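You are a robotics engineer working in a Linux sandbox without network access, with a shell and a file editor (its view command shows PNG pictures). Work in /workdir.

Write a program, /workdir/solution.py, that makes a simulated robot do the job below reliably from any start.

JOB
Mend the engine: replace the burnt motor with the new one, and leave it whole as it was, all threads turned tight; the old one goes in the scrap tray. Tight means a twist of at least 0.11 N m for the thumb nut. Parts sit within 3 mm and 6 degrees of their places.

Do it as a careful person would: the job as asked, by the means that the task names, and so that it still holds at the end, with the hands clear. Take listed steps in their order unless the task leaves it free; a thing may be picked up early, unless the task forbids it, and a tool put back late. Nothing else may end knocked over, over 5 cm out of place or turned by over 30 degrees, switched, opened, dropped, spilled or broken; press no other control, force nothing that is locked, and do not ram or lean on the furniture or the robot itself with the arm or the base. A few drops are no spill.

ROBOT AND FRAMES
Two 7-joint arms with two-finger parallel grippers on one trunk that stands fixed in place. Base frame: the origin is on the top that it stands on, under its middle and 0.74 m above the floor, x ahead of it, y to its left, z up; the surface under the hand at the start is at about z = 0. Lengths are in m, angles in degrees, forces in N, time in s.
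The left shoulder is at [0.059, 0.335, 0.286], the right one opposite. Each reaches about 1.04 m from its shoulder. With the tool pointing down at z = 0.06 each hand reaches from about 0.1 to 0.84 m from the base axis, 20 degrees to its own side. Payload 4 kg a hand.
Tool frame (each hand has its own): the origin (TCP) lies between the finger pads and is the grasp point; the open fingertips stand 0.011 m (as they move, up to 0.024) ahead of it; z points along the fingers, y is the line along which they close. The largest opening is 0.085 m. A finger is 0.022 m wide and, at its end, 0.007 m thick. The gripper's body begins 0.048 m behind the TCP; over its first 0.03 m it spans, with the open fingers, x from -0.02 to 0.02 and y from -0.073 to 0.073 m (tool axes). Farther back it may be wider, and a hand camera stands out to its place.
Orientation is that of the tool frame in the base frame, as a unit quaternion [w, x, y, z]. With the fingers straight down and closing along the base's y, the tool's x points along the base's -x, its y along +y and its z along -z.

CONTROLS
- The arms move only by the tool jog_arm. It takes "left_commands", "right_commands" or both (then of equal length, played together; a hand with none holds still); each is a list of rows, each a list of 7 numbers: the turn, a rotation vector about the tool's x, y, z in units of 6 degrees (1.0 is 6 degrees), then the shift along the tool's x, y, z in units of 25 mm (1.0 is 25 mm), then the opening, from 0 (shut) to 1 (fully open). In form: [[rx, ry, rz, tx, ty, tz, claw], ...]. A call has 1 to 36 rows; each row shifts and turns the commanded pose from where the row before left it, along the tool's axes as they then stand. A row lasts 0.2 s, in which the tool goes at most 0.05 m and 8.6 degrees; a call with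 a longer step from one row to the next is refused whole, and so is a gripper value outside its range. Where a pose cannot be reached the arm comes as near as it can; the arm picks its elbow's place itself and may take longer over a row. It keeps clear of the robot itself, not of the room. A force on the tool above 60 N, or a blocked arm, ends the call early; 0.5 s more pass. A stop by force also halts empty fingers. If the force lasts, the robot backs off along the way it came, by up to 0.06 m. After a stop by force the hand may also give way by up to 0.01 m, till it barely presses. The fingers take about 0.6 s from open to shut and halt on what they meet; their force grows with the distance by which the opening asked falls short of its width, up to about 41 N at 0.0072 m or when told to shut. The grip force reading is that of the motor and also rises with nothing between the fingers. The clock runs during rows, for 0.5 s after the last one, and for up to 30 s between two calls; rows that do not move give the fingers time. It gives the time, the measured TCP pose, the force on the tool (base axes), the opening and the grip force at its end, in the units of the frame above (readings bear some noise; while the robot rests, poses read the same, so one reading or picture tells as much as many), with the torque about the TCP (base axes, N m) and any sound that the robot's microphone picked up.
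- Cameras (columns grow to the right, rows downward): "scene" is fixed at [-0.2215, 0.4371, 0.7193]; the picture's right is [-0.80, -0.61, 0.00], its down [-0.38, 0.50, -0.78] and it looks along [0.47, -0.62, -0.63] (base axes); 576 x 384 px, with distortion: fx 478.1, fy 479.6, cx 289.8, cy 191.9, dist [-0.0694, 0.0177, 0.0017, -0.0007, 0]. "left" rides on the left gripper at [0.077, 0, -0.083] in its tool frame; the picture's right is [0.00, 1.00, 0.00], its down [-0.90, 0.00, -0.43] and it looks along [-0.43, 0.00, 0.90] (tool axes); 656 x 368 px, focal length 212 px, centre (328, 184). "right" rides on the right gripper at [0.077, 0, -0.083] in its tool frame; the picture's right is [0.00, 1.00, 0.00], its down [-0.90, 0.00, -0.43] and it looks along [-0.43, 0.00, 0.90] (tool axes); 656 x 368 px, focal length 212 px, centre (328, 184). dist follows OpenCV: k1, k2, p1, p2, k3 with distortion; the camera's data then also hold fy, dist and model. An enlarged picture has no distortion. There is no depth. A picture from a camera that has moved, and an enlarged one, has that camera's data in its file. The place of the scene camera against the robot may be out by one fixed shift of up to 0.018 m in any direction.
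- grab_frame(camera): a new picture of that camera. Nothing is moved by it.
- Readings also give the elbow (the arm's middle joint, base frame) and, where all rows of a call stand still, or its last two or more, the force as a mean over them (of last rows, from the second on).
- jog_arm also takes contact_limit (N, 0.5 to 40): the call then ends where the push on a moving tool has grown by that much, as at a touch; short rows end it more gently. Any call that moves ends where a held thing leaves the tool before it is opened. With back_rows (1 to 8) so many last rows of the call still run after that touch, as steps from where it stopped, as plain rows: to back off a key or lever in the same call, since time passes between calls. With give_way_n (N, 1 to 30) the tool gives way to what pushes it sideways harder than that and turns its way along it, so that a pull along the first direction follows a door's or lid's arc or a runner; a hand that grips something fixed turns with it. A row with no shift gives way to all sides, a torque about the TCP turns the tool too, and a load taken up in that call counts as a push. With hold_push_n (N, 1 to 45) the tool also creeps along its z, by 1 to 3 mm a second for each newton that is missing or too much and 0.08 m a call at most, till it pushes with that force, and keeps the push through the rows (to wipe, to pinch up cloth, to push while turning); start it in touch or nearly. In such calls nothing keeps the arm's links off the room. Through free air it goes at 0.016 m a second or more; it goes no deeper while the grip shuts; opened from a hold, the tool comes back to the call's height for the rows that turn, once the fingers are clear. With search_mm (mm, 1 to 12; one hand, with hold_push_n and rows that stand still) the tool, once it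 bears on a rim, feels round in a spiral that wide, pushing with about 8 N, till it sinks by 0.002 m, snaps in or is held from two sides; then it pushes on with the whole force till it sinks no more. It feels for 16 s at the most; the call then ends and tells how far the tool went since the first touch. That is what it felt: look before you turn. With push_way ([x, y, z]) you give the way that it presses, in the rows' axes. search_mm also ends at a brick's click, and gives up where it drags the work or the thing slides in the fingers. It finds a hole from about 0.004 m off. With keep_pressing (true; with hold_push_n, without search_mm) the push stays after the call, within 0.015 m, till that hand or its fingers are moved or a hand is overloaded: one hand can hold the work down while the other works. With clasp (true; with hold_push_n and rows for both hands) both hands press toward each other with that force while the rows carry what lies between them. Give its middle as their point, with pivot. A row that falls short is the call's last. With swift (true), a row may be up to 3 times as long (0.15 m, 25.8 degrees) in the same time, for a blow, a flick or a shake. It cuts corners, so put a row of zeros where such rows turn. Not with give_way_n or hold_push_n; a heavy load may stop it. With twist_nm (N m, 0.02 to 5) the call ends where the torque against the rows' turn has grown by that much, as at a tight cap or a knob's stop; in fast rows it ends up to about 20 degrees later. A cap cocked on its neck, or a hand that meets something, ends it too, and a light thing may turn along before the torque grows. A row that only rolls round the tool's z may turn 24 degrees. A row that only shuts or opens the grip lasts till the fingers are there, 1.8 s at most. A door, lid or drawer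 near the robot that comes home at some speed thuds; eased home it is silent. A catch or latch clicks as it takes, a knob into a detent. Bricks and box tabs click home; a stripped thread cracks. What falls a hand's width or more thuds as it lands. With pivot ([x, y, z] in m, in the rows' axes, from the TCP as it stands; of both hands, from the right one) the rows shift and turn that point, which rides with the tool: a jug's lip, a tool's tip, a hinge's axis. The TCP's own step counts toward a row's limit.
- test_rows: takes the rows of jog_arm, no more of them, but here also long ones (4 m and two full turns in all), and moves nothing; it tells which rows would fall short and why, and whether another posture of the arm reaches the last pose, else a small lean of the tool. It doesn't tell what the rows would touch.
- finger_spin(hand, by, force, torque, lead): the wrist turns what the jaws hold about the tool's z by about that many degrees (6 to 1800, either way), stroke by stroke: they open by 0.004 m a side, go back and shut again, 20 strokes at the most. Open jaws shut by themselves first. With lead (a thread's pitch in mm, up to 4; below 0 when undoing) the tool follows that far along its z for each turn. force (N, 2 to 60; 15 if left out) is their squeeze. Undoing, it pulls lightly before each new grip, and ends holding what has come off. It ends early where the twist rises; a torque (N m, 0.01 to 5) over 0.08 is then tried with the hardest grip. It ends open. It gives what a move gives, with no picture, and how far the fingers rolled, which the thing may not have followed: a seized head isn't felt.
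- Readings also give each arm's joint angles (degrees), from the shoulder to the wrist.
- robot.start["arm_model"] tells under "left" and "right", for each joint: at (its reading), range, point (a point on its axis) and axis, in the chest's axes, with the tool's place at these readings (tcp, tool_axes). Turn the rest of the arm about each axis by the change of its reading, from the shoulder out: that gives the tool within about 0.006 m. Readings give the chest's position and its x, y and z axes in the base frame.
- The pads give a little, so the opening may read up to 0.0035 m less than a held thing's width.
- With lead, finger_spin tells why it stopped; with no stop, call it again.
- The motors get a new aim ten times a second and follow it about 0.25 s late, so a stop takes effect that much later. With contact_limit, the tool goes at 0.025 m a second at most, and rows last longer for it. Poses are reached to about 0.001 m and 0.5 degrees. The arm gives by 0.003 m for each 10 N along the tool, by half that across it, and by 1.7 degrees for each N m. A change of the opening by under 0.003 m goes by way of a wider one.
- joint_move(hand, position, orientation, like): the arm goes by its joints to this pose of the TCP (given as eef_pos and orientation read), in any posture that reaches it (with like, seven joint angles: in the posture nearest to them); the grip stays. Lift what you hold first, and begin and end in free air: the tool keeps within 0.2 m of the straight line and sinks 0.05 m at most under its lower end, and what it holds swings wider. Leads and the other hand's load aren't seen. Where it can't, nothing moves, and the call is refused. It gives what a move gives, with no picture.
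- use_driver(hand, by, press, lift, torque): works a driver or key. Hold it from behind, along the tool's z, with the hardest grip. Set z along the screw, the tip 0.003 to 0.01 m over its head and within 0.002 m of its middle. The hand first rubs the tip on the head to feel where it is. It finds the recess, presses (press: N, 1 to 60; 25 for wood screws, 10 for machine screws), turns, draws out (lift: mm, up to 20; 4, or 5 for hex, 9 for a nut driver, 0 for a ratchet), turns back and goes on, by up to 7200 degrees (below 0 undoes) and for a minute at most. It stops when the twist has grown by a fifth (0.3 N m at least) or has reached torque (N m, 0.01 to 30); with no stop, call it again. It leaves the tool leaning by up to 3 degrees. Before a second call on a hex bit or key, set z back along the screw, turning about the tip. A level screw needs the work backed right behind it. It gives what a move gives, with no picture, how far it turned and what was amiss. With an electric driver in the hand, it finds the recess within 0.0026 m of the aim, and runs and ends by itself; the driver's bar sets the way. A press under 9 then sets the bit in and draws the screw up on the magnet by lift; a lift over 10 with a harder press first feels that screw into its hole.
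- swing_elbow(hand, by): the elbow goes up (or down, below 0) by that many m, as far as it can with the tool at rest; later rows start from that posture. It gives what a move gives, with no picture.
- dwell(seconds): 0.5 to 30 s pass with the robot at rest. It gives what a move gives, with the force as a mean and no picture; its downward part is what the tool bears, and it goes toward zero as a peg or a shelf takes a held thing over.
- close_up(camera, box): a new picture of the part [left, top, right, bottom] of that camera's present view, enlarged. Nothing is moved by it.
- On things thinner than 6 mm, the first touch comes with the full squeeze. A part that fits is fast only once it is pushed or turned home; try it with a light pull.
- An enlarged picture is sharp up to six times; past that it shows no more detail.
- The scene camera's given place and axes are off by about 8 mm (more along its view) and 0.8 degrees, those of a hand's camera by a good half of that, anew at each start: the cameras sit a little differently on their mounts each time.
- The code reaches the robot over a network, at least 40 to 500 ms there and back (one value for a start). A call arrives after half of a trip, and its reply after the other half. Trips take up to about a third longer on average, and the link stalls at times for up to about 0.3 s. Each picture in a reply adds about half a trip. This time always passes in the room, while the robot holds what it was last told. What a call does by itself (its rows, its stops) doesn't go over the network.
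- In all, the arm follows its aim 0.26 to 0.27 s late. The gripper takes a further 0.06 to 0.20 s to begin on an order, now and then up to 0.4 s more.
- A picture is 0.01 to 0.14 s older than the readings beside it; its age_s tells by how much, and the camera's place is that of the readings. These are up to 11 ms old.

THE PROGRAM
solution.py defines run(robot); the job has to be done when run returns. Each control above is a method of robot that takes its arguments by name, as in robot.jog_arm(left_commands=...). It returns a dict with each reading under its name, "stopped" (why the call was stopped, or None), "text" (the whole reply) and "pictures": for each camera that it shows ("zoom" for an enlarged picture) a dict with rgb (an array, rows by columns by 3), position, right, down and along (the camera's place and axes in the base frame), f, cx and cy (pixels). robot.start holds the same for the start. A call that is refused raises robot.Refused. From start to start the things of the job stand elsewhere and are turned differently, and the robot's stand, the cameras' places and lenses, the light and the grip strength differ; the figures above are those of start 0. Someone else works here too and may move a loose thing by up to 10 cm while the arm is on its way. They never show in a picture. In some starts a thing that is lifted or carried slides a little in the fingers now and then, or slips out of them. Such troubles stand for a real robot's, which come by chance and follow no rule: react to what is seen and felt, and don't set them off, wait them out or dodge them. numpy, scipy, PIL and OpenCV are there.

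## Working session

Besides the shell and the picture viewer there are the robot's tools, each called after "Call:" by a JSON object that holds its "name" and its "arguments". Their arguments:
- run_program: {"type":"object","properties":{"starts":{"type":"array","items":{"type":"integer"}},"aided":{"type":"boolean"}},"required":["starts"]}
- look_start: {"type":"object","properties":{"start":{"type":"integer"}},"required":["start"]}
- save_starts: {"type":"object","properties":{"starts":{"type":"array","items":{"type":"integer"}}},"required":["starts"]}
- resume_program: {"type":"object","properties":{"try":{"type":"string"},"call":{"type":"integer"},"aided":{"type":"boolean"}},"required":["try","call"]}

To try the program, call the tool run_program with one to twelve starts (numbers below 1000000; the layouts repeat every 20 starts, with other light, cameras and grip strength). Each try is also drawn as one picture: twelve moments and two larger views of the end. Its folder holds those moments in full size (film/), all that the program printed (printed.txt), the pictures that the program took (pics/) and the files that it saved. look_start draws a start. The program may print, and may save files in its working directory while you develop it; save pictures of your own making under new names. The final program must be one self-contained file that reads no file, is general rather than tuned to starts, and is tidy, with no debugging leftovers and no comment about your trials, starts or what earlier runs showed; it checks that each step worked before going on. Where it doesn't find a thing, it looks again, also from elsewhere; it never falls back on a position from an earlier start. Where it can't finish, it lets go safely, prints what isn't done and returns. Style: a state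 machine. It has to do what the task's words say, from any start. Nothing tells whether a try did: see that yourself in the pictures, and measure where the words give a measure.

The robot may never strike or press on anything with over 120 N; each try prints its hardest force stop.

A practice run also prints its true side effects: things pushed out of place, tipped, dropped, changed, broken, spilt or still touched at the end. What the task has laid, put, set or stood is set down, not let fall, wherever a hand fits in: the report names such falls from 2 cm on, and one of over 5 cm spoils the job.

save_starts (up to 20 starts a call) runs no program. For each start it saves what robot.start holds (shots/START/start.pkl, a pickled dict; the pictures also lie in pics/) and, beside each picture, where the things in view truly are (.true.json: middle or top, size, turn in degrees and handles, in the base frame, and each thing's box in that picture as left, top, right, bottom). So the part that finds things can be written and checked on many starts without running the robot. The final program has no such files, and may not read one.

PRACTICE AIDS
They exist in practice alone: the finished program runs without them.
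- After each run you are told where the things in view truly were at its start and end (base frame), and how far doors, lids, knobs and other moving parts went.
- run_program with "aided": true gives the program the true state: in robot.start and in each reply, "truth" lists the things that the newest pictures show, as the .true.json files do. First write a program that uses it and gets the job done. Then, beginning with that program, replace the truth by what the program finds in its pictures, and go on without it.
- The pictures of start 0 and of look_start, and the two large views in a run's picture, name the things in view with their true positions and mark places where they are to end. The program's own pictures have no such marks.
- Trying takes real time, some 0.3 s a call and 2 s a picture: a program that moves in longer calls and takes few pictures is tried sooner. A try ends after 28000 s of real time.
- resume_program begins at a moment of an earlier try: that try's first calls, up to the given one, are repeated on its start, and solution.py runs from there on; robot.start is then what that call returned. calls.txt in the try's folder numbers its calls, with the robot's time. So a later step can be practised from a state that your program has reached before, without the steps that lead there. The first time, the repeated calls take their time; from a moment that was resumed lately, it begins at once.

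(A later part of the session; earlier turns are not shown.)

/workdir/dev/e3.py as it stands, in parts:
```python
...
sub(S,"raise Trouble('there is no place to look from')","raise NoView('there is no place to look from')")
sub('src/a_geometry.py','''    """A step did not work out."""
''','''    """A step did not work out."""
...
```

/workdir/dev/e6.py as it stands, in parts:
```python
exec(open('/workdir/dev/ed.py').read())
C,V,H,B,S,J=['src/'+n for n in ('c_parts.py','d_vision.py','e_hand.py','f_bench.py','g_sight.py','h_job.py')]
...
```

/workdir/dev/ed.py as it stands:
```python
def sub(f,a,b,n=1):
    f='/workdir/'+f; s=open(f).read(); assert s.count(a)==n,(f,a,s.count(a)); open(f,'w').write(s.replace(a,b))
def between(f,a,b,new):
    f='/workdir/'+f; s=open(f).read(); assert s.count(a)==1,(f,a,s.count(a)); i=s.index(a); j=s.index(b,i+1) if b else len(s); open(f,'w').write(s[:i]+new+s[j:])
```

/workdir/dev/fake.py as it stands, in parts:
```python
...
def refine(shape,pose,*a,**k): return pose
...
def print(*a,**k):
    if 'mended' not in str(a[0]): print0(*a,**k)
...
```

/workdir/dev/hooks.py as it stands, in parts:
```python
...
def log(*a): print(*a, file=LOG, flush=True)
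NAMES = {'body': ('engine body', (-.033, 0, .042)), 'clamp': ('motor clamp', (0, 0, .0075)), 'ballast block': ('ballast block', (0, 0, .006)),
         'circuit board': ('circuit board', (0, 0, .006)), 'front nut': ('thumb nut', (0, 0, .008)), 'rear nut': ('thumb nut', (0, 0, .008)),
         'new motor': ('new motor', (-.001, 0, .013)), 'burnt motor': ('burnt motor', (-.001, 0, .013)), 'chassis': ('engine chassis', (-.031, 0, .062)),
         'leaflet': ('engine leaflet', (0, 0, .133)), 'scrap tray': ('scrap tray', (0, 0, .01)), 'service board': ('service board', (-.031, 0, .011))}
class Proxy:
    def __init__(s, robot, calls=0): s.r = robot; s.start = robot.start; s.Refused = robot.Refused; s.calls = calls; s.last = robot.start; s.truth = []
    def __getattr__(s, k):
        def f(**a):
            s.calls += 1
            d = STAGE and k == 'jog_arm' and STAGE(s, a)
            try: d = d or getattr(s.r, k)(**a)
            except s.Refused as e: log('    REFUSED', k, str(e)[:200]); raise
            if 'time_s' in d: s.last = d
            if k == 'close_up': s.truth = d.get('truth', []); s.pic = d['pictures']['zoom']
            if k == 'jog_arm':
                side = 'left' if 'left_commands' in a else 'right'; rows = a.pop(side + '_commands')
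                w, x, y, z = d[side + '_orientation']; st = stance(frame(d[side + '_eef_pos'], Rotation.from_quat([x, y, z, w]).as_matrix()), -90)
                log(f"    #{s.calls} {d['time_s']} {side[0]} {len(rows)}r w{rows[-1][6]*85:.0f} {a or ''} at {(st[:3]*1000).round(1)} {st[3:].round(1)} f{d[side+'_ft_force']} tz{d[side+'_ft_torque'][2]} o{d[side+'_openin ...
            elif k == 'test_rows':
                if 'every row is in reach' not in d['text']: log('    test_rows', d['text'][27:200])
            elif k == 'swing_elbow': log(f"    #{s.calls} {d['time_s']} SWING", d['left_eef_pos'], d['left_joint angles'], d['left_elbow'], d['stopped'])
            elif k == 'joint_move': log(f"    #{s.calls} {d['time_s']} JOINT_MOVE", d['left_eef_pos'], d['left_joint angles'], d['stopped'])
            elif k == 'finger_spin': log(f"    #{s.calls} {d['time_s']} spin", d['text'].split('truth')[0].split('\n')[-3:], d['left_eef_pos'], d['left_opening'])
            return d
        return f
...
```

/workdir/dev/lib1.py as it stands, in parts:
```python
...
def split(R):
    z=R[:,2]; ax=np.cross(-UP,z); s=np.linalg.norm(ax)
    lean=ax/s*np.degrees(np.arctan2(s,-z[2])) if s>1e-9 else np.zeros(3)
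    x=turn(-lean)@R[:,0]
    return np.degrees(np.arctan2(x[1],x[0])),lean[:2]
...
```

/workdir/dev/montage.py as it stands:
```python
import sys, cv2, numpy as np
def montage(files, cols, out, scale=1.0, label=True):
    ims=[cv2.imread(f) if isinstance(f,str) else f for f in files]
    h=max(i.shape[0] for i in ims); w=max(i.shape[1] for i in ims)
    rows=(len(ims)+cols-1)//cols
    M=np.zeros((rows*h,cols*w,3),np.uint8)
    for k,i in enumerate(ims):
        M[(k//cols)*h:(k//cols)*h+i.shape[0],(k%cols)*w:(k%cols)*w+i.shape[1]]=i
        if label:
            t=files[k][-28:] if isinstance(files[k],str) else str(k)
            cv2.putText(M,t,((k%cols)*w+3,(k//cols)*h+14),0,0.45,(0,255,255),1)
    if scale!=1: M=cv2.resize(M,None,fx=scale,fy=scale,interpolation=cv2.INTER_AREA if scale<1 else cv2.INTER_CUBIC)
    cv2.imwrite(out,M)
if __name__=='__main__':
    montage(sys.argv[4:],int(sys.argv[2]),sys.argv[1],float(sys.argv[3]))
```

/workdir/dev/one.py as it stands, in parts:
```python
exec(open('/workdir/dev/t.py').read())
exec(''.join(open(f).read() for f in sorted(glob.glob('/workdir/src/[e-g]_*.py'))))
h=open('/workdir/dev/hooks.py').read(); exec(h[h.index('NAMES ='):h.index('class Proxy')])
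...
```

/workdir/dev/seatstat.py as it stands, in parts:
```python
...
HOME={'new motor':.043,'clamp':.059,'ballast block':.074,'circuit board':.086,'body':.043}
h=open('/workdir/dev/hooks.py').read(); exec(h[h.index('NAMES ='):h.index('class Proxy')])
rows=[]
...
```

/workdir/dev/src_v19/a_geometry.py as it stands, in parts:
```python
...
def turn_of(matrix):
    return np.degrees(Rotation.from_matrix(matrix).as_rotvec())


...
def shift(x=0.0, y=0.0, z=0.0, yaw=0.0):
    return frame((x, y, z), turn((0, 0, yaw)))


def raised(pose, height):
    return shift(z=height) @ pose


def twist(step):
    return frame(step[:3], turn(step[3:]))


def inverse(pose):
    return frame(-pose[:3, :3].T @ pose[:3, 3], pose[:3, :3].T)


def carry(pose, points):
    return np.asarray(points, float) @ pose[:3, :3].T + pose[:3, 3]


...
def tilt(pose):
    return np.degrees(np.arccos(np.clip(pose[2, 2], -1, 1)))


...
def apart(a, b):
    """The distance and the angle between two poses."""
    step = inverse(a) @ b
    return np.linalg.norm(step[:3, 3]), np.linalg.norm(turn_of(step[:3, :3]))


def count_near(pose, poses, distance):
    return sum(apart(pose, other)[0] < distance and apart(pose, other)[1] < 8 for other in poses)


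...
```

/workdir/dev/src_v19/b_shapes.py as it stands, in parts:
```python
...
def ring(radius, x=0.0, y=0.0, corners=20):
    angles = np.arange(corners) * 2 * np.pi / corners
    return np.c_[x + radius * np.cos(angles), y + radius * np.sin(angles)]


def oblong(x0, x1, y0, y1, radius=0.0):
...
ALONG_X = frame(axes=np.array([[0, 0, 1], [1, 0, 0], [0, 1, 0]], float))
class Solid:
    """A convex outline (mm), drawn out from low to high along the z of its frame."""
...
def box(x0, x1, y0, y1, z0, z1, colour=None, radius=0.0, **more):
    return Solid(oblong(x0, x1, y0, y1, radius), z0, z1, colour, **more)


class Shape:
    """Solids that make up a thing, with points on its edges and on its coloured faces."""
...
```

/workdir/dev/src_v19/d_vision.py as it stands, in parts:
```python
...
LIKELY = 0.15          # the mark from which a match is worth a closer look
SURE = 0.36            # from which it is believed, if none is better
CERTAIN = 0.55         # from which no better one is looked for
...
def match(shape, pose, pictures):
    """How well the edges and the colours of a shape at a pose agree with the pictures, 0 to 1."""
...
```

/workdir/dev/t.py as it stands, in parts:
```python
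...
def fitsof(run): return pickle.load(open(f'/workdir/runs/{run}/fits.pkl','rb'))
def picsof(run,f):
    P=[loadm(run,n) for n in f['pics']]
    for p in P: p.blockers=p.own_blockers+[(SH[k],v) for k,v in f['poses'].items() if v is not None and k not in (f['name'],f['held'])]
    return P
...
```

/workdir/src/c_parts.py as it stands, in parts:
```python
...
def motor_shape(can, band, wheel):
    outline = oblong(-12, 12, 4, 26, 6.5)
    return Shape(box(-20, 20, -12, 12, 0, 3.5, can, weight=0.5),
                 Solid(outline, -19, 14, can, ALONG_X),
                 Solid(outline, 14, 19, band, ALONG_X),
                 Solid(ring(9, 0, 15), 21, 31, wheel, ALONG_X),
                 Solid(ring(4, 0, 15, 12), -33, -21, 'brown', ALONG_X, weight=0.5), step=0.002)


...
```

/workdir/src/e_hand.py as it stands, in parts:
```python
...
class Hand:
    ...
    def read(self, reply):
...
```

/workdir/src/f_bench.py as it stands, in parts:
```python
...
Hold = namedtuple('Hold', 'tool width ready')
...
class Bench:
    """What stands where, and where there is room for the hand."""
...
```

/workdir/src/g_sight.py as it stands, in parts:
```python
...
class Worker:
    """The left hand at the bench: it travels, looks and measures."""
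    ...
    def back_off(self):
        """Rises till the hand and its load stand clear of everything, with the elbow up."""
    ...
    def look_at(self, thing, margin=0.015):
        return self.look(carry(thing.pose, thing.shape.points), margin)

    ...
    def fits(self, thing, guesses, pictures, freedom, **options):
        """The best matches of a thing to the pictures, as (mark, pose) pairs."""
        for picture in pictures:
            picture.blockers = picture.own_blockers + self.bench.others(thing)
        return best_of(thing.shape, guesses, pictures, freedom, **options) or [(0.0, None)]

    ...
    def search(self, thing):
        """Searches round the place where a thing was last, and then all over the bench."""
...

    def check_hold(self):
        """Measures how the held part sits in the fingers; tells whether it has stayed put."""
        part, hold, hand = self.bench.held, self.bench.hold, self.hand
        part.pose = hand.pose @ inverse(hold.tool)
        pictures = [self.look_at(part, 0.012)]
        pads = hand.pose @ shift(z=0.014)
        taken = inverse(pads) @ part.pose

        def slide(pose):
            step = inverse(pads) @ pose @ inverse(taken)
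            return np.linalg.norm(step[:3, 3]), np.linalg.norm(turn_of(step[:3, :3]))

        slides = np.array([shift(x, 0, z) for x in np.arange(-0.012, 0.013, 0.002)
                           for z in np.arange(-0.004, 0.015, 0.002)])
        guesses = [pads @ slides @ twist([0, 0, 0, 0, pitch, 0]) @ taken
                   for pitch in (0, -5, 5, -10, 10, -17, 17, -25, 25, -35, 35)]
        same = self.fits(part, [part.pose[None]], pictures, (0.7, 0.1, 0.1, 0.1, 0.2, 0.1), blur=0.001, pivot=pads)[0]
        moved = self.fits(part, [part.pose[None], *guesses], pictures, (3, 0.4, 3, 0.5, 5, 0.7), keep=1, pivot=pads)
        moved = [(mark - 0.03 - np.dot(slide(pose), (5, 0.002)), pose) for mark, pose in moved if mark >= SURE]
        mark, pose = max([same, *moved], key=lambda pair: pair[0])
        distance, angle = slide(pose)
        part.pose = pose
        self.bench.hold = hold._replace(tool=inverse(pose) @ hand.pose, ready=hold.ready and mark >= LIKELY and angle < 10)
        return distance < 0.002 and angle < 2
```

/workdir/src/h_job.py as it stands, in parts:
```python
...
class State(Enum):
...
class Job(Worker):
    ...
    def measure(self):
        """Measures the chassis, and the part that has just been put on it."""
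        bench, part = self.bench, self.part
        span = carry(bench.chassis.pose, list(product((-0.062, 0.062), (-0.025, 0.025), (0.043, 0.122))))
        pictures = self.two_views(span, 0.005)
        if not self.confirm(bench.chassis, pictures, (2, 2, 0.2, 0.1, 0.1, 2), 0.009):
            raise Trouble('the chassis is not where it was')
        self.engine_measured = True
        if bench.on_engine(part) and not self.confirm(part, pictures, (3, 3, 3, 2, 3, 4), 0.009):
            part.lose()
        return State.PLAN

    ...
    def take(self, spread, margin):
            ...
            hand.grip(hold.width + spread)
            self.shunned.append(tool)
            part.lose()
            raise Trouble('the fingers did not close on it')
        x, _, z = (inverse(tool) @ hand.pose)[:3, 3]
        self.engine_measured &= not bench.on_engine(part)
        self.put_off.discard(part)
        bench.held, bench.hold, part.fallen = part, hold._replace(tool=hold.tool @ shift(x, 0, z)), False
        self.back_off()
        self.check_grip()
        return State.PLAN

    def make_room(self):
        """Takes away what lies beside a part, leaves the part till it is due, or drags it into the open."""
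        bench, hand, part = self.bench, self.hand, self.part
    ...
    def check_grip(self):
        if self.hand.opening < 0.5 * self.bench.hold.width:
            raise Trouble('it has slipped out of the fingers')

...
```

```bash
cd /workdir && cat > dev/seat2.py <<'E'
exec(open('/workdir/dev/t.py').read())
D=[]
for run in sum((sorted(glob.glob('/workdir/runs/'+a)) for a in ('021*','019*','015*')),[]):
  run=run.split('/')[-1]
  for f in fitsof(run):
    if tuple(f['freedom'])!=(3,3,3,2,3,4) or f['name']!='new motor' or (run,f['pics'][-1])==('015_start13',418): continue
    D.append((picsof(run,f),f['poses']['chassis']@shift(z=.043),f['prior']))
def shape(w=1,rear=-19,worm=-33,plate=.5,hw=12):
    outline = oblong(-12, 12, 4, 26, 6.5)
    return Shape(box(-20, 20, -12, 12, 0, 3.5, 'grey', weight=plate), Solid(outline, rear, 14, 'grey', ALONG_X,weight=w), Solid(outline, 14, 19, 'blue', ALONG_X),
                 Solid(ring(9, 0, 15), 21, 31, 'brass', ALONG_X), Solid(ring(4, 0, 15, 12), worm, -21, 'brown', ALONG_X, weight=0.5), step=0.002)
pc=lambda a,q:np.percentile(a,q).round(1)
for arg in sys.argv[1:]:
    kw,fr=eval(arg); S=shape(**kw); out=[]
    for P,home,prior in D:
        r=[]
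        for start in (home,home@shift(.02)@twist([0,0,0,0,-3.6,0])@shift(-.02),raised(home,-.0025)):
            q=refine(S,start,P,fr,0.0024); s=inverse(start)@q; r+=[s[2,3]*1000,turn_of(s[:3,:3])[0],turn_of(s[:3,:3])[1]]
            if start is home: m=match(S,q,P)
        out.append(r+[m])
    a=np.array(out); print(arg,'mark',a[:,-1].mean().round(3),'\n  true: z',pc(a[:,0],[0,10,50,90,100]),'roll',pc(a[:,1],[0,10,50,90,100]),'pitch',pc(a[:,2],[0,10,50,90,100]),'\n  pitched: pitch',pc(a[:,5],[0,10,50,90,100]),' high: z',pc(a[:,6],[0,10,50,90,100]),flush=True)
E
(OMP_NUM_THREADS=1 python3 dev/seat2.py "{},(3,3,3,2,3,4)" "{},(3,3,1,1,1,4)" "{},(3,3,.5,.7,.4,4)" "dict(w=.4),(3,3,3,2,3,4)" > /tmp/a.txt & OMP_NUM_THREADS=1 python3 dev/seat2.py "dict(rear=-18.3),(3,3,3,2,3,4)" "dict(rear=-18.3,w=.4),(3,3,3,2,3,4)" "dict(rear=-18.3,worm=-34,w=.4),(3,3,1,1,1,4)" "dict(w=.2),(3,3,1,1,1,4)" > /tmp/b.txt; wait); cat /tmp/a.txt /tmp/b.txt
```

```text
{},(3,3,3,2,3,4) mark 0.609 
  true: z [-2.9 -2.2 -0.5  0.2  1. ] roll [-4.7 -3.6 -0.5  1.1  5.4] pitch [-2.6 -2.4 -1.7 -1.3  1. ] 
  pitched: pitch [0.2 0.5 1.2 1.6 2.1]  high: z [-0.5  0.2  2.   2.6  3.4]
{},(3,3,1,1,1,4) mark 0.616 
  true: z [-0.8 -0.5 -0.   0.3  0.8] roll [-1.1 -0.4 -0.1  0.3  2.1] pitch [-1.5 -1.3 -1.  -0.4  1.1] 
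  pitched: pitch [-0.   0.1  0.7  1.1  1.2]  high: z [-0.8  0.   1.7  2.2  2.9]
{},(3,3,.5,.7,.4,4) mark 0.619 
  true: z [-0.4 -0.2  0.   0.3  0.6] roll [-0.2 -0.1 -0.   0.   0.1] pitch [-1.1 -0.8 -0.4 -0.1  0.5] 
  pitched: pitch [-0.2  0.1  0.4  0.7  0.9]  high: z [-0.5 -0.1  0.8  1.3  1.7]
dict(w=.4),(3,3,3,2,3,4) mark 0.615 
  true: z [-0.8 -0.5 -0.1  0.5  1.3] roll [-1.4 -1.1 -0.4  0.8  5. ] pitch [-1.7 -1.  -0.3  0.7  1.3] 
  pitched: pitch [1.  1.7 2.2 2.6 2.9]  high: z [1.6 1.9 2.3 2.8 3.5]
dict(rear=-18.3),(3,3,3,2,3,4) mark 0.644 
  true: z [-1.8 -0.5 -0.   0.4  1.2] roll [-4.9 -3.5 -0.5  0.9  5.5] pitch [-1.6 -1.3 -0.8 -0.4  0.2] 
  pitched: pitch [1.6 1.8 2.3 2.7 3.1]  high: z [0.5 2.  2.4 2.9 3.7]
dict(rear=-18.3,w=.4),(3,3,3,2,3,4) mark 0.623 
  true: z [-0.9 -0.5  0.   0.4  1.2] roll [-1.6 -1.3 -0.4  0.8  5. ] pitch [-1.1 -0.8 -0.2  0.7  1.2] 
  pitched: pitch [1.7 2.2 2.6 3.  3.4]  high: z [1.6 2.  2.4 2.8 3.6]
dict(rear=-18.3,worm=-34,w=.4),(3,3,1,1,1,4) mark 0.608 
  true: z [-0.5 -0.2  0.1  0.4  0.9] roll [-0.5 -0.4 -0.1  0.2  0.4] pitch [-0.6 -0.4 -0.   0.4  0.6] 
  pitched: pitch [0.5 1.1 1.4 1.7 2. ]  high: z [1.3 1.7 2.  2.3 2.8]
dict(w=.2),(3,3,1,1,1,4) mark 0.613 
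  true: z [-0.4 -0.2  0.1  0.4  0.7] roll [-0.4 -0.3 -0.1  0.2  0.4] pitch [-0.9 -0.2  0.2  0.7  0.8] 
  pitched: pitch [0.2 1.1 1.4 1.7 1.9]  high: z [1.1 1.5 1.7 2.1 2.3]
```

```bash
cd /workdir && (OMP_NUM_THREADS=1 python3 dev/seat2.py "dict(rear=-18.3,w=.6),(3,3,3,2,1.2,4)" "dict(rear=-18,w=.6),(3,3,3,2,1.2,4)" "dict(rear=-17.7,w=.6),(3,3,3,2,1.2,4)" > /tmp/a.txt & OMP_NUM_THREADS=1 python3 dev/seat2.py "dict(rear=-18.3,w=.45),(3,3,3,2,1.2,4)" "dict(rear=-18.2,w=.5,worm=-32),(3,3,3,2,1.2,4)" "dict(rear=-18.2,w=.5,plate=.25),(3,3,3,2,1.2,4)" > /tmp/b.txt; wait); cat /tmp/a.txt /tmp/b.txt
```

```text
dict(rear=-18.3,w=.6),(3,3,3,2,1.2,4) mark 0.628 
  true: z [-0.9 -0.4  0.   0.4  1.2] roll [-0.7 -0.5 -0.1  0.3  1.7] pitch [-1.2 -1.1 -0.5  0.4  1. ] 
  pitched: pitch [1.8 2.  2.5 2.9 3.4]  high: z [1.6 2.  2.5 2.8 3.6]
dict(rear=-18,w=.6),(3,3,3,2,1.2,4) mark 0.635 
  true: z [-0.7 -0.3  0.2  0.6  1.3] roll [-0.7 -0.6 -0.2  0.3  2. ] pitch [-0.9 -0.6  0.1  0.8  1.2] 
  pitched: pitch [2.  2.5 3.  3.7 4.3]  high: z [1.8 2.2 2.7 3.  3.8]
dict(rear=-17.7,w=.6),(3,3,3,2,1.2,4) mark 0.634 
  true: z [-0.5 -0.1  0.4  0.8  1.5] roll [-0.7 -0.6 -0.2  0.2  0.9] pitch [-0.8 -0.3  0.4  1.2  1.5] 
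  pitched: pitch [2.2 2.9 3.4 4.2 4.7]  high: z [1.9 2.3 2.8 3.2 4. ]
dict(rear=-18.3,w=.45),(3,3,3,2,1.2,4) mark 0.623 
  true: z [-0.8 -0.4  0.   0.4  1.2] roll [-0.7 -0.4 -0.1  0.3  0.6] pitch [-1.1 -0.9 -0.3  0.7  1.2] 
  pitched: pitch [1.7 2.1 2.6 3.  3.4]  high: z [1.6 2.  2.4 2.8 3.6]
dict(rear=-18.2,w=.5,worm=-32),(3,3,3,2,1.2,4) mark 0.645 
  true: z [-0.6 -0.2  0.2  0.5  1.1] roll [-0.6 -0.5 -0.2  0.3  0.5] pitch [-0.6 -0.3  0.1  0.5  0.7] 
  pitched: pitch [2.3 2.6 3.2 3.5 3.8]  high: z [1.9 2.2 2.6 2.9 3.6]
dict(rear=-18.2,w=.5,plate=.25),(3,3,3,2,1.2,4) mark 0.627 
  true: z [-0.7 -0.4  0.   0.5  1.3] roll [-0.7 -0.4 -0.1  0.2  1.5] pitch [-1.  -0.8 -0.2  0.7  1.2] 
  pitched: pitch [1.8 2.2 2.8 3.1 3.5]  high: z [1.7 2.  2.5 2.9 3.8]
```

```bash
cd /workdir && awk '/^PICK clamp #2[89]|^PICK clamp #30/{f=1} f' runs/021_start43/log.txt | grep -v "FIT check_hold" | awk '/^PICK ballast/{exit} 1' | sed 's/ q\[.*\] / /; s/ (left hand): the force on the tool changed by as much as was asked; the comm.*//; s/ cpu.*//' | cut -c1-230 | head -60
```

```text
PICK clamp #298 t 603.6
    #301 610.4 l 16r w40  at [405.9 478.1 116.4] [-89.8   0.1   0.2] f[-0.3, -0.8, 0.2] tz-0.04 o40.4 
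  FIT confirm clamp pics [302] n 328 marks [0.95, 0.95, 0.51] [408.2 478.8   7.6] yaw -89.6 tilt 0.2 | ERR [-0.8 -0.2 -0.4] true yaw -90.0 tilt 0
    #303 616.2 l 18r w40 {'contact_limit': 6} at [407.4 478.7  30.7] [-89.6   0.   -0. ] f[0.2, 0.9, 0.3] tz0.01 o40.4 
    #304 617.3 l 1r w40  at [408.5 478.8  30.9] [-89.6   0.   -0. ] f[0.1, -0.3, 0.2] tz0.0 o40.4 
    #305 618.8 l 1r w0  at [408.5 478.7  30.8] [-89.6   0.5   0. ] f[0.2, -0.2, -0.1] tz0.0 o24.0 
    #306 620.2 l 3r w0 {'contact_limit': 7} at [409.1 478.3  46.1] [-89.6   0.5   0. ] f[0.1, -0.3, 0.0] tz-0.01 o24.0 
  HOLD 0.024 True [-0.   0.  30.7] [ 0.  0. -0.]
FIT clamp #306 t 620.2
    #308 625.0 l 17r w0  at [178.2  17.8 161.6] [-89.   -0.3  -0.2] f[0.0, -0.5, 0.0] tz-0.03 o24.0 
  HELD clamp stayed True ready False | was [178.3  17.7 138.4] yaw -89.0 tilt 0.4 | ERR [ -1.7 -64.3   0.4] true yaw -92.0 tilt 1 | now  ERR [ -1.7 -64.6   0.4]
    #310 627.1 l 3r w0 {'contact_limit': 5} at [179.9  18.7 150.7] [-89.3   0.   -0.2] f[0.6, -0.2, 0.3] tz0.02 o24.0 
    #311 628.1 l 1r w0  at [179.   19.8 150.4] [-89.3   0.   -0.2] f[-0.5, 0.6, -0.5] tz0.0 o24.0 
    #312 629.1 l 1r w0  at [179.   18.1 151.4] [-89.2  -0.    0.3] f[0.3, 0.7, -0.3] tz0.04 o24.0 
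    #313 630.2 l 1r w0  at [178.8  19.  150.2] [-89.4  -0.1  -0.2] f[-0.8, 0.2, -0.5] tz-0.02 o24.0 
    #314 635.0 l 22r w0 {'contact_limit': 5} at [177.5  19.4  97.5] [-89.4   0.1  -0.1] f[0.2, 0.3, 1.5] tz0.03 o24.0 stopped in row 20
    #315 644.5 l 2r w0 {'hold_push_n': 8, 'search_mm': 3} at [180.6  24.1  90.8] [-89.4   0.9  -0.1] f[0.0, 0.3, 0.7] tz-0.01 o24.0 stopped in row 2 (left hand): it sank and bears again, or is held from two sides; 
    #316 645.7 l 1r w40  at [180.6  24.1  90.8] [-89.4   0.9  -0.1] f[0.6, -0.5, -0.4] tz-0.02 o40.2 
MEASURE clamp #316 t 645.7
    #317 647.3 l 4r w40 {'contact_limit': 7} at [182.2  23.2 112.4] [-89.4   0.8   0. ] f[-0.2, 0.3, 0.6] tz-0.03 o40.2 
    #320 650.0 l 3r w85  at [227.3  18.2 191.4] [-89.9   0.1  -0.2] f[-0.2, -0.1, 1.5] tz0.0 o85.3 
    #324 652.6 l 3r w85  at [127.8  19.5 193.6] [-89.8  -0.    0.2] f[-1.0, -0.4, 0.7] tz0.0 o85.3 
  FIT confirm chassis pics [321, 325] n 76 marks [0.51, 0.51, 0.37] [178.7  48.1  62.7] yaw -89.3 tilt 0.0 | ERR [-0.3  0.1  0.7] true yaw -89.0 tilt 0
  FIT confirm clamp pics [321, 325] n 76 marks [0.18, 0.13, 0.08] [180.7  28.   68.2] yaw -80.9 tilt 3.9 | ERR [  0.7 -39.  -46.8] true yaw -89.0 tilt 56
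FIND clamp #325 t 652.6
    #328 655.7 l 2r w85  at [132.7  21.7 239.9] [-89.7  -0.2   0.1] f[0.6, 0.3, 0.6] tz-0.02 o85.3 
  FIT locate clamp pics [329] n 598752 marks [0.61, 0.6, 0.59, 0.59] [184.   85.4  55.7] yaw -98.4 tilt 90.2 | ERR [  4.   18.4 -59.3] true yaw -89.0 tilt 56
  FIT locate clamp pics [329] n 52670 marks [0.42, 0.4, 0.37, 0.35] [175.4  34.6 117. ] yaw -97.8 tilt 14.1 | ERR [ -4.6 -32.4   2. ] true yaw -89.0 tilt 56
    #332 667.1 l 3r w85  at [133.7  86.  165.3] [-89.8   0.1  -0.2] f[0.3, -0.4, 0.4] tz-0.03 o85.3 
    #336 670.6 l 3r w85  at [234.   85.8 168.7] [-89.9   0.1   0.1] f[0.6, 0.0, 0.4] tz-0.03 o85.3 
    #337 672.5 l 1r w85  at [234.3  84.8 165.3] [-89.9   0.1   0.1] f[-1.0, 0.5, 0.1] tz-0.01 o85.3 
  FIT locate clamp pics [333, 338] n 23652 marks [0.12, 0.1, 0.07, 0.06] [200.8  89.2  53.9] yaw 107.0 tilt 100.6 | ERR [-50.2   7.2  35.9] true yaw -61.0 tilt 11
    #341 676.3 l 1r w85  at [241.9 102.1 161.3] [-89.9  -0.    0.2] f[-0.2, -0.4, 0.8] tz0.01 o85.3 
    #345 679.0 l 3r w85  at [139.1  99.7 160.3] [-89.9  -0.3  -0.3] f[-0.7, -0.3, 0.3] tz0.03 o85.3 
  FIT locate clamp pics [342, 346] n 23652 marks [0.16, 0.14, 0.13, 0.12] [206.7 100.2  34.3] yaw -79.3 tilt 96.1 | ERR [-44.3  18.2  16.3] true yaw -61.0 tilt 11
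    #349 683.7 l 5r w85  at [233.4  17.7 236.6] [-89.9   0.   -0. ] f[-0.2, 1.3, -0.6] tz0.0 o85.3 
    #350 684.8 l 1r w85  at [229.2  16.3 239.7] [-89.9   0.   -0.2] f[-0.3, 0.1, 0.5] tz-0.01 o85.3 
  FIT locate clamp pics [351] n 610416 marks [0.81, 0.81, 0.74, 0.74] [253.7  83.8  16.1] yaw 116.2 tilt 179.9 | ERR [ 2.7  1.8 -1.9] true yaw -61.0 tilt 11
  FIT locate clamp pics [351] n 52670 marks [0.07, 0.07, 0.06, 0.06] [191.8 -14.1  84.9] yaw -104.7 tilt 38.0 | ERR [-59.2 -96.1  66.9] true yaw -61.0 tilt 11
    #354 695.9 l 4r w85  at [201.8  86.2 128.4] [-89.6   0.2   0.3] f[-0.3, 0.1, 0.1] tz-0.01 o85.3 
    #355 696.9 l 1r w85  at [203.6  83.  124.6] [-89.6   0.2   0.3] f[0.1, 0.2, 0.0] tz0.0 o85.3 
    #359 700.6 l 4r w85  at [302.6  83.  126.1] [-90.2  -0.2  -0.2] f[0.1, 0.0, -0.6] tz0.02 o85.3 
  FIT locate clamp pics [356, 360] n 23652 marks [0.89, 0.89, 0.89, 0.73] [250.5  81.4  18.6] yaw -61.1 tilt 11.0 | ERR [-0.5 -0.6  0.6] true yaw -61.0 tilt 11
PICK clamp #360 t 700.6
    #363 705.4 l 6r w40  at [260.7  62.6 126.9] [-60.9   9.7   5.5] f[0.3, 0.3, -0.8] tz0.02 o40.3 
  FIT confirm clamp pics [364] n 328 marks [0.93, 0.93, 0.5] [250.4  81.6  18.6] yaw -61.1 tilt 11.1 | ERR [-0.6 -0.4  0.6] true yaw -61.0 tilt 11
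    #365 710.6 l 18r w40 {'contact_limit': 6} at [251.7  76.5  42.2] [-60.9   9.3   5.4] f[0.4, -0.3, -0.8] tz-0.01 o40.3 
    #366 711.6 l 1r w40  at [254.   77.7  42.6] [-61.4   9.3   5.8] f[0.3, 0.4, 0.6] tz0.03 o40.3 
    #367 712.7 l 1r w40  at [252.9  77.6  41.3] [-60.9   9.9   5.5] f[-0.2, -0.3, 0.0] tz-0.01 o40.3 
    #368 714.2 l 1r w0  at [253.   77.5  41.5] [-60.9   9.9   5.5] f[0.1, -0.3, -1.4] tz0.01 o24.0 
    #369 716.6 l 8r w0 {'contact_limit': 7} at [252.   78.1  81.7] [-60.9   9.7   5.5] f[-0.3, -0.1, 0.1] tz0.02 o24.0 
  HOLD 0.024 True [ 0.4  0.  30.9] [ 0.  0. -0.]
FIT clamp #369 t 716.6
    #371 720.4 l 9r w0  at [180.   17.2 158.5] [-89.    0.2   0.2] f[0.5, 0.2, 0.2] tz0.01 o24.0 
  HELD clamp stayed True ready True | was [179.9  17.7 135.1] yaw -89.0 tilt 0.3 | ERR [-0.1  0.7  0.1] true yaw -89.0 tilt 1 | now  ERR [-0.9  0.2 -0.1] tr
    #373 722.4 l 2r w0 {'contact_limit': 5} at [180.5  16.6 151.1] [-89.7  -0.4  -0.4] f[0.2, 0.1, 0.4] tz-0.01 o24.0 
    #374 723.5 l 1r w0  at [179.1  17.5 151.3] [-88.8   0.1   0.1] f[0.1, -1.5, -0.3] tz0.03 o24.0 
    #375 724.5 l 1r w0  at [180.4  17.5 150.7] [-88.8   0.1   0.1] f[0.2, 0.5, 0.2] tz0.01 o24.0 
    #376 725.5 l 1r w0  at [180.2  17.8 150.5] [-89.4  -0.2  -0.4] f[0.4, -0.6, -0.4] tz0.01 o24.0 
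    #377 726.5 l 1r w0  at [179.7  17.1 152.5] [-88.9   0.1   0.1] f[0.1, -0.2, 0.3] tz0.0 o24.0 
```

```bash
cd /workdir && cat dev/held.py | head -30; python3 - <<'E'
import re,glob,numpy as np,collections
S=collections.defaultdict(list)
for d in sorted(glob.glob('/workdir/runs/019*')+glob.glob('/workdir/runs/021*')):
    L=open(d+'/log.txt').read().split('\n')
    for i,l in enumerate(L):
        if l.startswith('  HELD'):
            name=re.match(r'  HELD (.*) stayed',l)[1]; m1=float(re.search(r'marks \[([\d.]+)',L[i-2])[1]); m2=float(re.search(r'marks \[([\d.]+)',L[i-1])[1])
            S[name].append((max(m1,m2-.03),d[-11:],re.search(r'pics \[(\d+)',L[i-1])[1]))
for k,v in S.items(): v.sort(); print(k,len(v),np.percentile([x[0] for x in v],[0,5,25,50,100]).round(2),[(round(x[0],2),)+x[1:] for x in v[:3]])
E
```

```text
import sys,re,glob
for d in sorted(sum((glob.glob(f'/workdir/runs/{a}*') for a in sys.argv[1:]),[])):
    for l in open(d+'/log.txt'):
        m=re.match(r'  HELD (.*) stayed (\w+) ready (\w+) \| was .*tilt ([\d.]+) \| ERR \[(.*?)\] true yaw (\S+) tilt (\d+) \| now +ERR \[(.*?)\]',l)
        if m:
            a=[float(v) for v in m[5].split()]; b=[float(v) for v in m[8].split()]
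            if m[2]=='False' or max(map(abs,a+b))>1.7 or abs(float(m[4])-int(m[7]))>2.5: print(d.split('/')[-1],m[1],'stayed',m[2],'ready',m[3],'tilt',m[4],m[7],'was',a,'now',b)
front nut 54 [0.26 0.34 0.42 0.5  0.75] [(0.26, '021_start54', '84'), (0.32, '021_start42', '487'), (0.33, '019_start38', '561')]
rear nut 48 [0.37 0.39 0.5  0.56 0.7 ] [(0.37, '021_start54', '138'), (0.37, '021_start56', '137'), (0.39, '019_start22', '470')]
body 47 [0.68 0.71 0.76 0.79 0.86] [(0.68, '021_start54', '160'), (0.69, '019_start20', '367'), (0.71, '019_start30', '147')]
circuit board 47 [0.58 0.6  0.64 0.67 0.75] [(0.58, '019_start31', '203'), (0.59, '021_start54', '183'), (0.6, '019_start38', '203')]
ballast block 47 [0.25 0.48 0.62 0.71 0.84] [(0.25, '021_start54', '201'), (0.43, '019_start31', '221'), (0.47, '021_start47', '206')]
clamp 50 [0.19 0.69 0.74 0.77 0.85] [(0.19, '021_start43', '309'), (0.65, '021_start54', '220'), (0.68, '021_start54', '224')]
burnt motor 25 [0.23 0.28 0.32 0.35 0.44] [(0.23, '021_start54', '245'), (0.27, '019_start29', '214'), (0.3, '019_start38', '261')]
new motor 81 [0.37 0.43 0.52 0.55 0.76] [(0.37, '019_start29', '238'), (0.38, '021_start54', '289'), (0.39, '019_start20', '257')]
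```

```bash
cd /workdir && python3 - <<'E'
exec(open('dev/ed.py').read())
sub('src/c_parts.py',"Solid(outline, -19, 14, can, ALONG_X),","Solid(outline, -18.2, 14, can, ALONG_X, weight=0.5),")
sub('src/c_parts.py',"Solid(ring(4, 0, 15, 12), -33, -21,","Solid(ring(4, 0, 15, 12), -32, -21,")
sub('src/h_job.py',"(3, 3, 3, 2, 3, 4)","(3, 3, 3, 2, 1.2, 4)")
between('src/g_sight.py',"    def check_hold(self):",None,'''    def seatings(self, part, pads, play):
        """Matches of the held part as it was taken, and slid by up to play or turned between the pads."""
        pictures = [self.look_at(part, play)]
        slides = np.array([shift(x, 0, z) for x in np.arange(-play, play + 0.001, 0.002)
                           for z in np.arange(-0.004, 0.015, 0.002)])
        guesses = [pads @ slides @ twist([0, 0, 0, 0, pitch, 0]) @ inverse(pads) @ part.pose
                   for pitch in (0, -5, 5, -10, 10, -17, 17, -25, 25, -35, 35)]
        same = self.fits(part, [part.pose[None]], pictures, (0.7, 0.1, 0.1, 0.1, 0.2, 0.1), blur=0.001, pivot=pads)
        moved = self.fits(part, [part.pose[None], *guesses], pictures, (3, 0.4, 3, 0.5, 5, 0.7), keep=1, pivot=pads)
        return same + [(mark - 0.03 - min(np.dot(slid(pads, part.pose, pose), (5, 0.002)), 0.15), pose)
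                       for mark, pose in moved if mark >= SURE]

    def check_hold(self):
        """Measures how the held part sits in the fingers; tells whether it has stayed put."""
        part, hold, hand = self.bench.held, self.bench.hold, self.hand
        part.pose, pads = hand.pose @ inverse(hold.tool), hand.pose @ shift(z=0.014)
        found = self.seatings(part, pads, 0.012)
        if part in self.bench.stack[:-2] and all(mark < CERTAIN for mark, _ in found):
            found += self.seatings(part, pads, part.shape.radius + 0.01)
        mark, pose = max(found, key=lambda pair: pair[0])
        distance, angle = slid(pads, part.pose, pose)
        ready = hold.ready and mark >= LIKELY and distance < 0.015 and angle < 10
        part.pose, self.bench.hold = pose, Hold(inverse(pose) @ hand.pose, hold.width, ready)
        return distance < 0.002 and angle < 2 and ready == hold.ready
''')
sub('src/a_geometry.py','''def count_near(''','''def slid(pivot, before, after):
    """How far a thing has shifted at a pivot, and how far it has turned."""
    return apart(pivot, after @ inverse(before) @ pivot)


def count_near(''')
sub('src/h_job.py',"""        self.back_off()
        self.check_grip()
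        return State.PLAN

    def make_room""","""        self.back_off()
        self.check_grip()
        self.check_hold()
        return State.PLAN

    def make_room""")
E
cat > dev/heldtest.py <<'E'
exec(open('/workdir/dev/t.py').read())
exec(''.join(open(f).read() for f in sorted(glob.glob('/workdir/src/[e-g]_*.py'))))
h=open('/workdir/dev/hooks.py').read(); exec(h[h.index('NAMES ='):h.index('class Proxy')])
import types
for run in sum((sorted(glob.glob('/workdir/runs/'+a)) for a in sys.argv[1:]),[]):
  run=run.split('/')[-1]; done=set()
  for f in fitsof(run):
    if f['who'] not in('check_hold','seatings') or f['pics'][-1] in done or 'nut' in f['name']: continue
    done.add(f['pics'][-1]); P=picsof(run,f)
    W=Worker.__new__(Worker); W.bench=b=Bench(None); W.hand=types.SimpleNamespace(pose=P[0].tool); W.look_at=lambda *a:P[0]
    for t in b.things: t.pose=f['poses'][t.name]
    b.held=th=next(t for t in b.things if t.name==f['name']); b.hold=Hold(inverse(f['prior'])@P[0].tool,.02,True)
    name,c=NAMES[th.name]; tr=[t for t in P[0].truth if t['name']==name]
    r=W.check_hold()
    if tr:
        e0,e1=(np.linalg.norm(carry(p,c)-tr[0]['centre'])*1000 for p in (f['prior'],th.pose))
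        if not r or e1>2 or e0>2: print(run,f['pics'],th.name,'stayed',r,'ready',b.hold.ready,'err was %.1f now %.1f'%(e0,e1),'tilt %.1f %.1f true'%(tilt(f['prior']),tilt(th.pose)),tr[0]['tilt'],flush=True)
E
(OMP_NUM_THREADS=1 python3 dev/heldtest.py '021*' > /tmp/a.txt 2>&1 & OMP_NUM_THREADS=1 python3 dev/heldtest.py '019*' > /tmp/b.txt 2>&1; wait); cat /tmp/a.txt /tmp/b.txt
```

```text
021_start41 [45] new motor stayed False ready True err was 0.7 now 1.5 tilt 89.9 94.9 true 90
021_start41 [49] new motor stayed True ready True err was 3.1 now 1.8 tilt 89.8 90.7 true 84
021_start41 [71] new motor stayed True ready True err was 2.2 now 2.1 tilt 0.2 0.3 true 1
021_start42 [49] new motor stayed True ready True err was 2.4 now 2.4 tilt 9.4 9.4 true 8
021_start42 [230] ballast block stayed False ready True err was 4.6 now 0.7 tilt 0.3 0.5 true 0
021_start43 [309] clamp stayed False ready False err was 64.4 now 4.1 tilt 0.4 4.1 true 1
021_start45 [233] burnt motor stayed False ready True err was 2.3 now 1.1 tilt 0.3 0.3 true 0
021_start45 [298] new motor stayed False ready True err was 1.1 now 1.0 tilt 2.9 5.1 true 5
021_start45 [304] new motor stayed True ready True err was 3.4 now 2.9 tilt 0.3 0.3 true 2
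021_start45 [349] new motor stayed False ready True err was 1.2 now 1.8 tilt 0.2 3.2 true 3
021_start45 [352] new motor stayed True ready True err was 2.1 now 1.2 tilt 0.1 1.3 true 2
021_start45 [381] new motor stayed False ready True err was 1.4 now 1.3 tilt 0.6 2.7 true 4
021_start45 [384] new motor stayed True ready True err was 2.5 now 1.5 tilt 0.2 1.3 true 3
021_start45 [411] new motor stayed False ready True err was 2.3 now 1.2 tilt 0.6 2.3 true 3
021_start46 [224] burnt motor stayed True ready True err was 2.4 now 2.2 tilt 0.3 0.3 true 0
021_start46 [253] new motor stayed False ready True err was 1.3 now 1.5 tilt 0.5 5.1 true 5
021_start46 [257] new motor stayed False ready True err was 2.3 now 1.6 tilt 0.1 4.4 true 4
021_start46 [273] new motor stayed False ready True err was 1.0 now 1.8 tilt 0.3 0.2 true 0
021_start46 [276] new motor stayed True ready True err was 2.2 now 1.5 tilt 0.2 0.7 true 1
021_start47 [274] new motor stayed False ready False err was 5.2 now 0.5 tilt 0.2 21.0 true 0
021_start47 [278] new motor stayed False ready False err was 1.6 now 1.5 tilt 0.3 22.2 true 21
021_start47 [283] new motor stayed True ready True err was 2.1 now 1.1 tilt 0.4 0.4 true 1
021_start47 [330] new motor stayed False ready True err was 2.0 now 0.6 tilt 0.2 3.3 true 4
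021_start47 [364] new motor stayed False ready True err was 2.4 now 0.8 tilt 0.6 2.2 true 2
021_start47 [392] new motor stayed False ready True err was 0.6 now 0.8 tilt 0.7 2.8 true 4
021_start47 [421] new motor stayed False ready True err was 1.5 now 1.0 tilt 0.5 3.5 true 3
021_start47 [424] new motor stayed True ready True err was 2.5 now 2.0 tilt 0.1 1.4 true 1
021_start47 [455] new motor stayed False ready True err was 2.5 now 1.7 tilt 0.5 2.4 true 3
021_start47 [484] new motor stayed False ready True err was 1.5 now 0.5 tilt 0.5 3.7 true 4
021_start47 [510] new motor stayed False ready True err was 1.4 now 1.1 tilt 0.5 2.6 true 4
021_start52 [259] new motor stayed False ready True err was 0.9 now 2.4 tilt 0.4 2.6 true 4
021_start54 [220] clamp stayed False ready True err was 2.4 now 0.8 tilt 0.3 0.5 true 0
021_start54 [318] clamp stayed False ready True err was 2.1 now 0.4 tilt 0.3 0.2 true 0
021_start57 [281] new motor stayed True ready True err was 2.6 now 2.3 tilt 90.0 90.0 true 89
021_start57 [304] new motor stayed False ready True err was 2.5 now 1.1 tilt 0.2 2.1 true 2
021_start58 [257] new motor stayed True ready True err was 2.6 now 1.3 tilt 0.3 0.7 true 1
021_start59 [270] new motor stayed True ready True err was 3.6 now 3.6 tilt 0.4 0.4 true 0
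019_start20 [257] new motor stayed False ready True err was 1.4 now 3.5 tilt 0.1 2.2 true 5
019_start21 [44] new motor stayed False ready True err was 1.6 now 1.4 tilt 89.9 87.3 true 90
019_start21 [48] new motor stayed False ready True err was 2.7 now 1.2 tilt 90.1 97.3 true 92
019_start21 [72] new motor stayed True ready True err was 3.2 now 3.2 tilt 0.3 0.3 true 1
019_start22 [288] new motor stayed False ready True err was 1.3 now 0.7 tilt 0.3 2.8 true 4
019_start22 [312] new motor stayed False ready True err was 1.2 now 0.9 tilt 0.5 2.5 true 2
019_start24 [240] new motor stayed False ready True err was 0.6 now 1.6 tilt 0.1 6.4 true 1
019_start24 [306] clamp stayed False ready True err was 1.9 now 0.4 tilt 0.5 0.5 true 1
019_start24 [390] body stayed False ready True err was 2.6 now 1.1 tilt 0.4 8.2 true 8
019_start28 [192] clamp stayed True ready True err was 2.2 now 1.3 tilt 0.1 0.2 true 0
019_start28 [239] new motor stayed False ready True err was 1.1 now 1.8 tilt 0.2 7.8 true 4
019_start28 [243] new motor stayed False ready True err was 2.8 now 1.9 tilt 0.2 4.7 true 1
019_start31 [47] new motor stayed False ready True err was 2.0 now 1.2 tilt 89.7 82.0 true 85
019_start31 [51] new motor stayed False ready True err was 2.8 now 2.0 tilt 90.1 84.9 true 91
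019_start31 [267] burnt motor stayed True ready True err was 3.1 now 3.0 tilt 0.7 0.6 true 7
019_start33 [248] new motor stayed False ready True err was 1.0 now 1.1 tilt 0.2 1.9 true 1
019_start35 [247] new motor stayed False ready True err was 0.9 now 0.7 tilt 0.3 6.9 true 0
019_start35 [251] new motor stayed False ready True err was 3.1 now 1.6 tilt 0.3 2.7 true 3
019_start38 [293] new motor stayed False ready True err was 3.7 now 1.6 tilt 0.6 0.8 true 0
019_start38 [309] new motor stayed True ready True err was 0.6 now 2.0 tilt 0.4 0.6 true 1
```

```bash
cd /workdir && cat > dev/heldtest2.py <<'E'
exec(open('/workdir/dev/t.py').read())
exec(''.join(open(f).read() for f in sorted(glob.glob('/workdir/src/[e-g]_*.py'))))
h=open('/workdir/dev/hooks.py').read(); exec(h[h.index('NAMES ='):h.index('class Proxy')])
import types
def shape(w=1,rear=-19,worm=-33,plate=.5):
    outline = oblong(-12, 12, 4, 26, 6.5)
    return Shape(box(-20, 20, -12, 12, 0, 3.5, 'grey', weight=plate), Solid(outline, rear, 14, 'grey', ALONG_X,weight=w), Solid(outline, 14, 19, 'blue', ALONG_X),
                 Solid(ring(9, 0, 15), 21, 31, 'brass', ALONG_X), Solid(ring(4, 0, 15, 12), worm, -21, 'brown', ALONG_X, weight=0.5), step=0.002)
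D=[]
for run in sum((sorted(glob.glob('/workdir/runs/'+a)) for a in ('015*','019*','021*')),[]):
  run=run.split('/')[-1]; done=set()
  for f in fitsof(run):
    if f['who'] not in('check_hold','seatings') or f['pics'][-1] in done or f['name']!='new motor': continue
    done.add(f['pics'][-1]); P=picsof(run,f); tr=[t for t in P[0].truth if t['name']=='new motor']
    if tr: D.append((run,f,P,tr[0]))
for arg in sys.argv[1:]:
  S=shape(**eval(arg)); out=[]
  for run,f,P,tr in D:
    if abs(tilt(f['prior'])-tr['tilt'])>1.5: continue
    W=Worker.__new__(Worker); W.bench=b=Bench(None); W.look_at=lambda *a:P[0]
    for t in b.things: t.pose=f['poses'][t.name]
    b.held=th=b.motor; th.shape=S; pads=P[0].tool@shift(z=.014); th.pose=f['prior']
    r=W.seatings(th,pads,0.012); same=r[0]; mv=max(r[1:],key=lambda p:p[0],default=same)
    out.append((same[0],mv[0]-same[0],*slid(pads,f['prior'],mv[1]),np.linalg.norm(carry(f['prior'],(-.001,0,.013))-tr['centre'])*1000,run[-11:],f['pics'][0]))
  print(arg,len(out),'same',np.percentile([o[0] for o in out],[0,10,50]).round(2),'false turns',[(round(o[1],2),round(o[3]),round(o[4],1),o[5],o[6]) for o in out if o[1]>0 and o[3]>2],flush=True)
E
(OMP_NUM_THREADS=1 python3 dev/heldtest2.py "{}" "dict(rear=-18.2,w=.7,worm=-32)" > /tmp/a.txt 2>&1 & OMP_NUM_THREADS=1 python3 dev/heldtest2.py "dict(rear=-18.2,w=.5,worm=-32)" "dict(rear=-18.2,w=1,worm=-32)" > /tmp/b.txt 2>&1; wait); cat /tmp/a.txt /tmp/b.txt | sed 's/np.float64//g'
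```

```text
{} 70 same [0.14 0.44 0.55] false turns [((0.05), 3, (0.7), '015_start11', 275), ((0.06), 2, (1.6), '019_start21', 44), ((0.01), 5, (1.2), '019_start31', 43), ((0.01), 3, (0.9), '019_start35', 247), ((0.03), 5, (0.7), '021_start41', 45), ((0.38), 21, (5.2), '021_start47', 274)]
dict(rear=-18.2,w=.7,worm=-32) 70 same [0.15 0.42 0.56] false turns [((0.04), 7, (0.7), '015_start11', 275), ((0.13), 4, (1.6), '015_start7', 345), ((0.05), 3, (1.6), '019_start21', 44), ((0.01), 6, (0.6), '019_start24', 240), ((0.0), 7, (2.8), '019_start28', 243), ((0.01), 6, (0.9), '019_start35', 247), ((0.04), 4, (0.7), '021_start41', 45), ((0.38), 21, (5.2), '021_start47', 274), ((0.1), 2, (2.4), '021_start47', 364)]
dict(rear=-18.2,w=.5,worm=-32) 70 same [0.13 0.43 0.56] false turns [((0.04), 10, (0.7), '015_start11', 275), ((0.13), 4, (1.6), '015_start7', 345), ((0.04), 3, (1.6), '019_start21', 44), ((0.01), 6, (0.6), '019_start24', 240), ((0.0), 5, (2.8), '019_start28', 243), ((0.05), 5, (2.8), '019_start31', 51), ((0.02), 2, (1.0), '019_start33', 248), ((0.01), 7, (0.9), '019_start35', 247), ((0.03), 5, (0.7), '021_start41', 45), ((0.38), 21, (5.2), '021_start47', 274), ((0.1), 3, (2.4), '021_start47', 364)]
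dict(rear=-18.2,w=1,worm=-32) 70 same [0.15 0.41 0.55] false turns [((0.04), 6, (0.7), '015_start11', 275), ((0.14), 4, (1.6), '015_start7', 345), ((0.06), 3, (1.6), '019_start21', 44), ((0.01), 6, (0.6), '019_start24', 240), ((0.03), 6, (0.9), '019_start35', 247), ((0.04), 5, (0.7), '021_start41', 45), ((0.38), 21, (5.2), '021_start47', 274), ((0.1), 2, (2.4), '021_start47', 364)]
```

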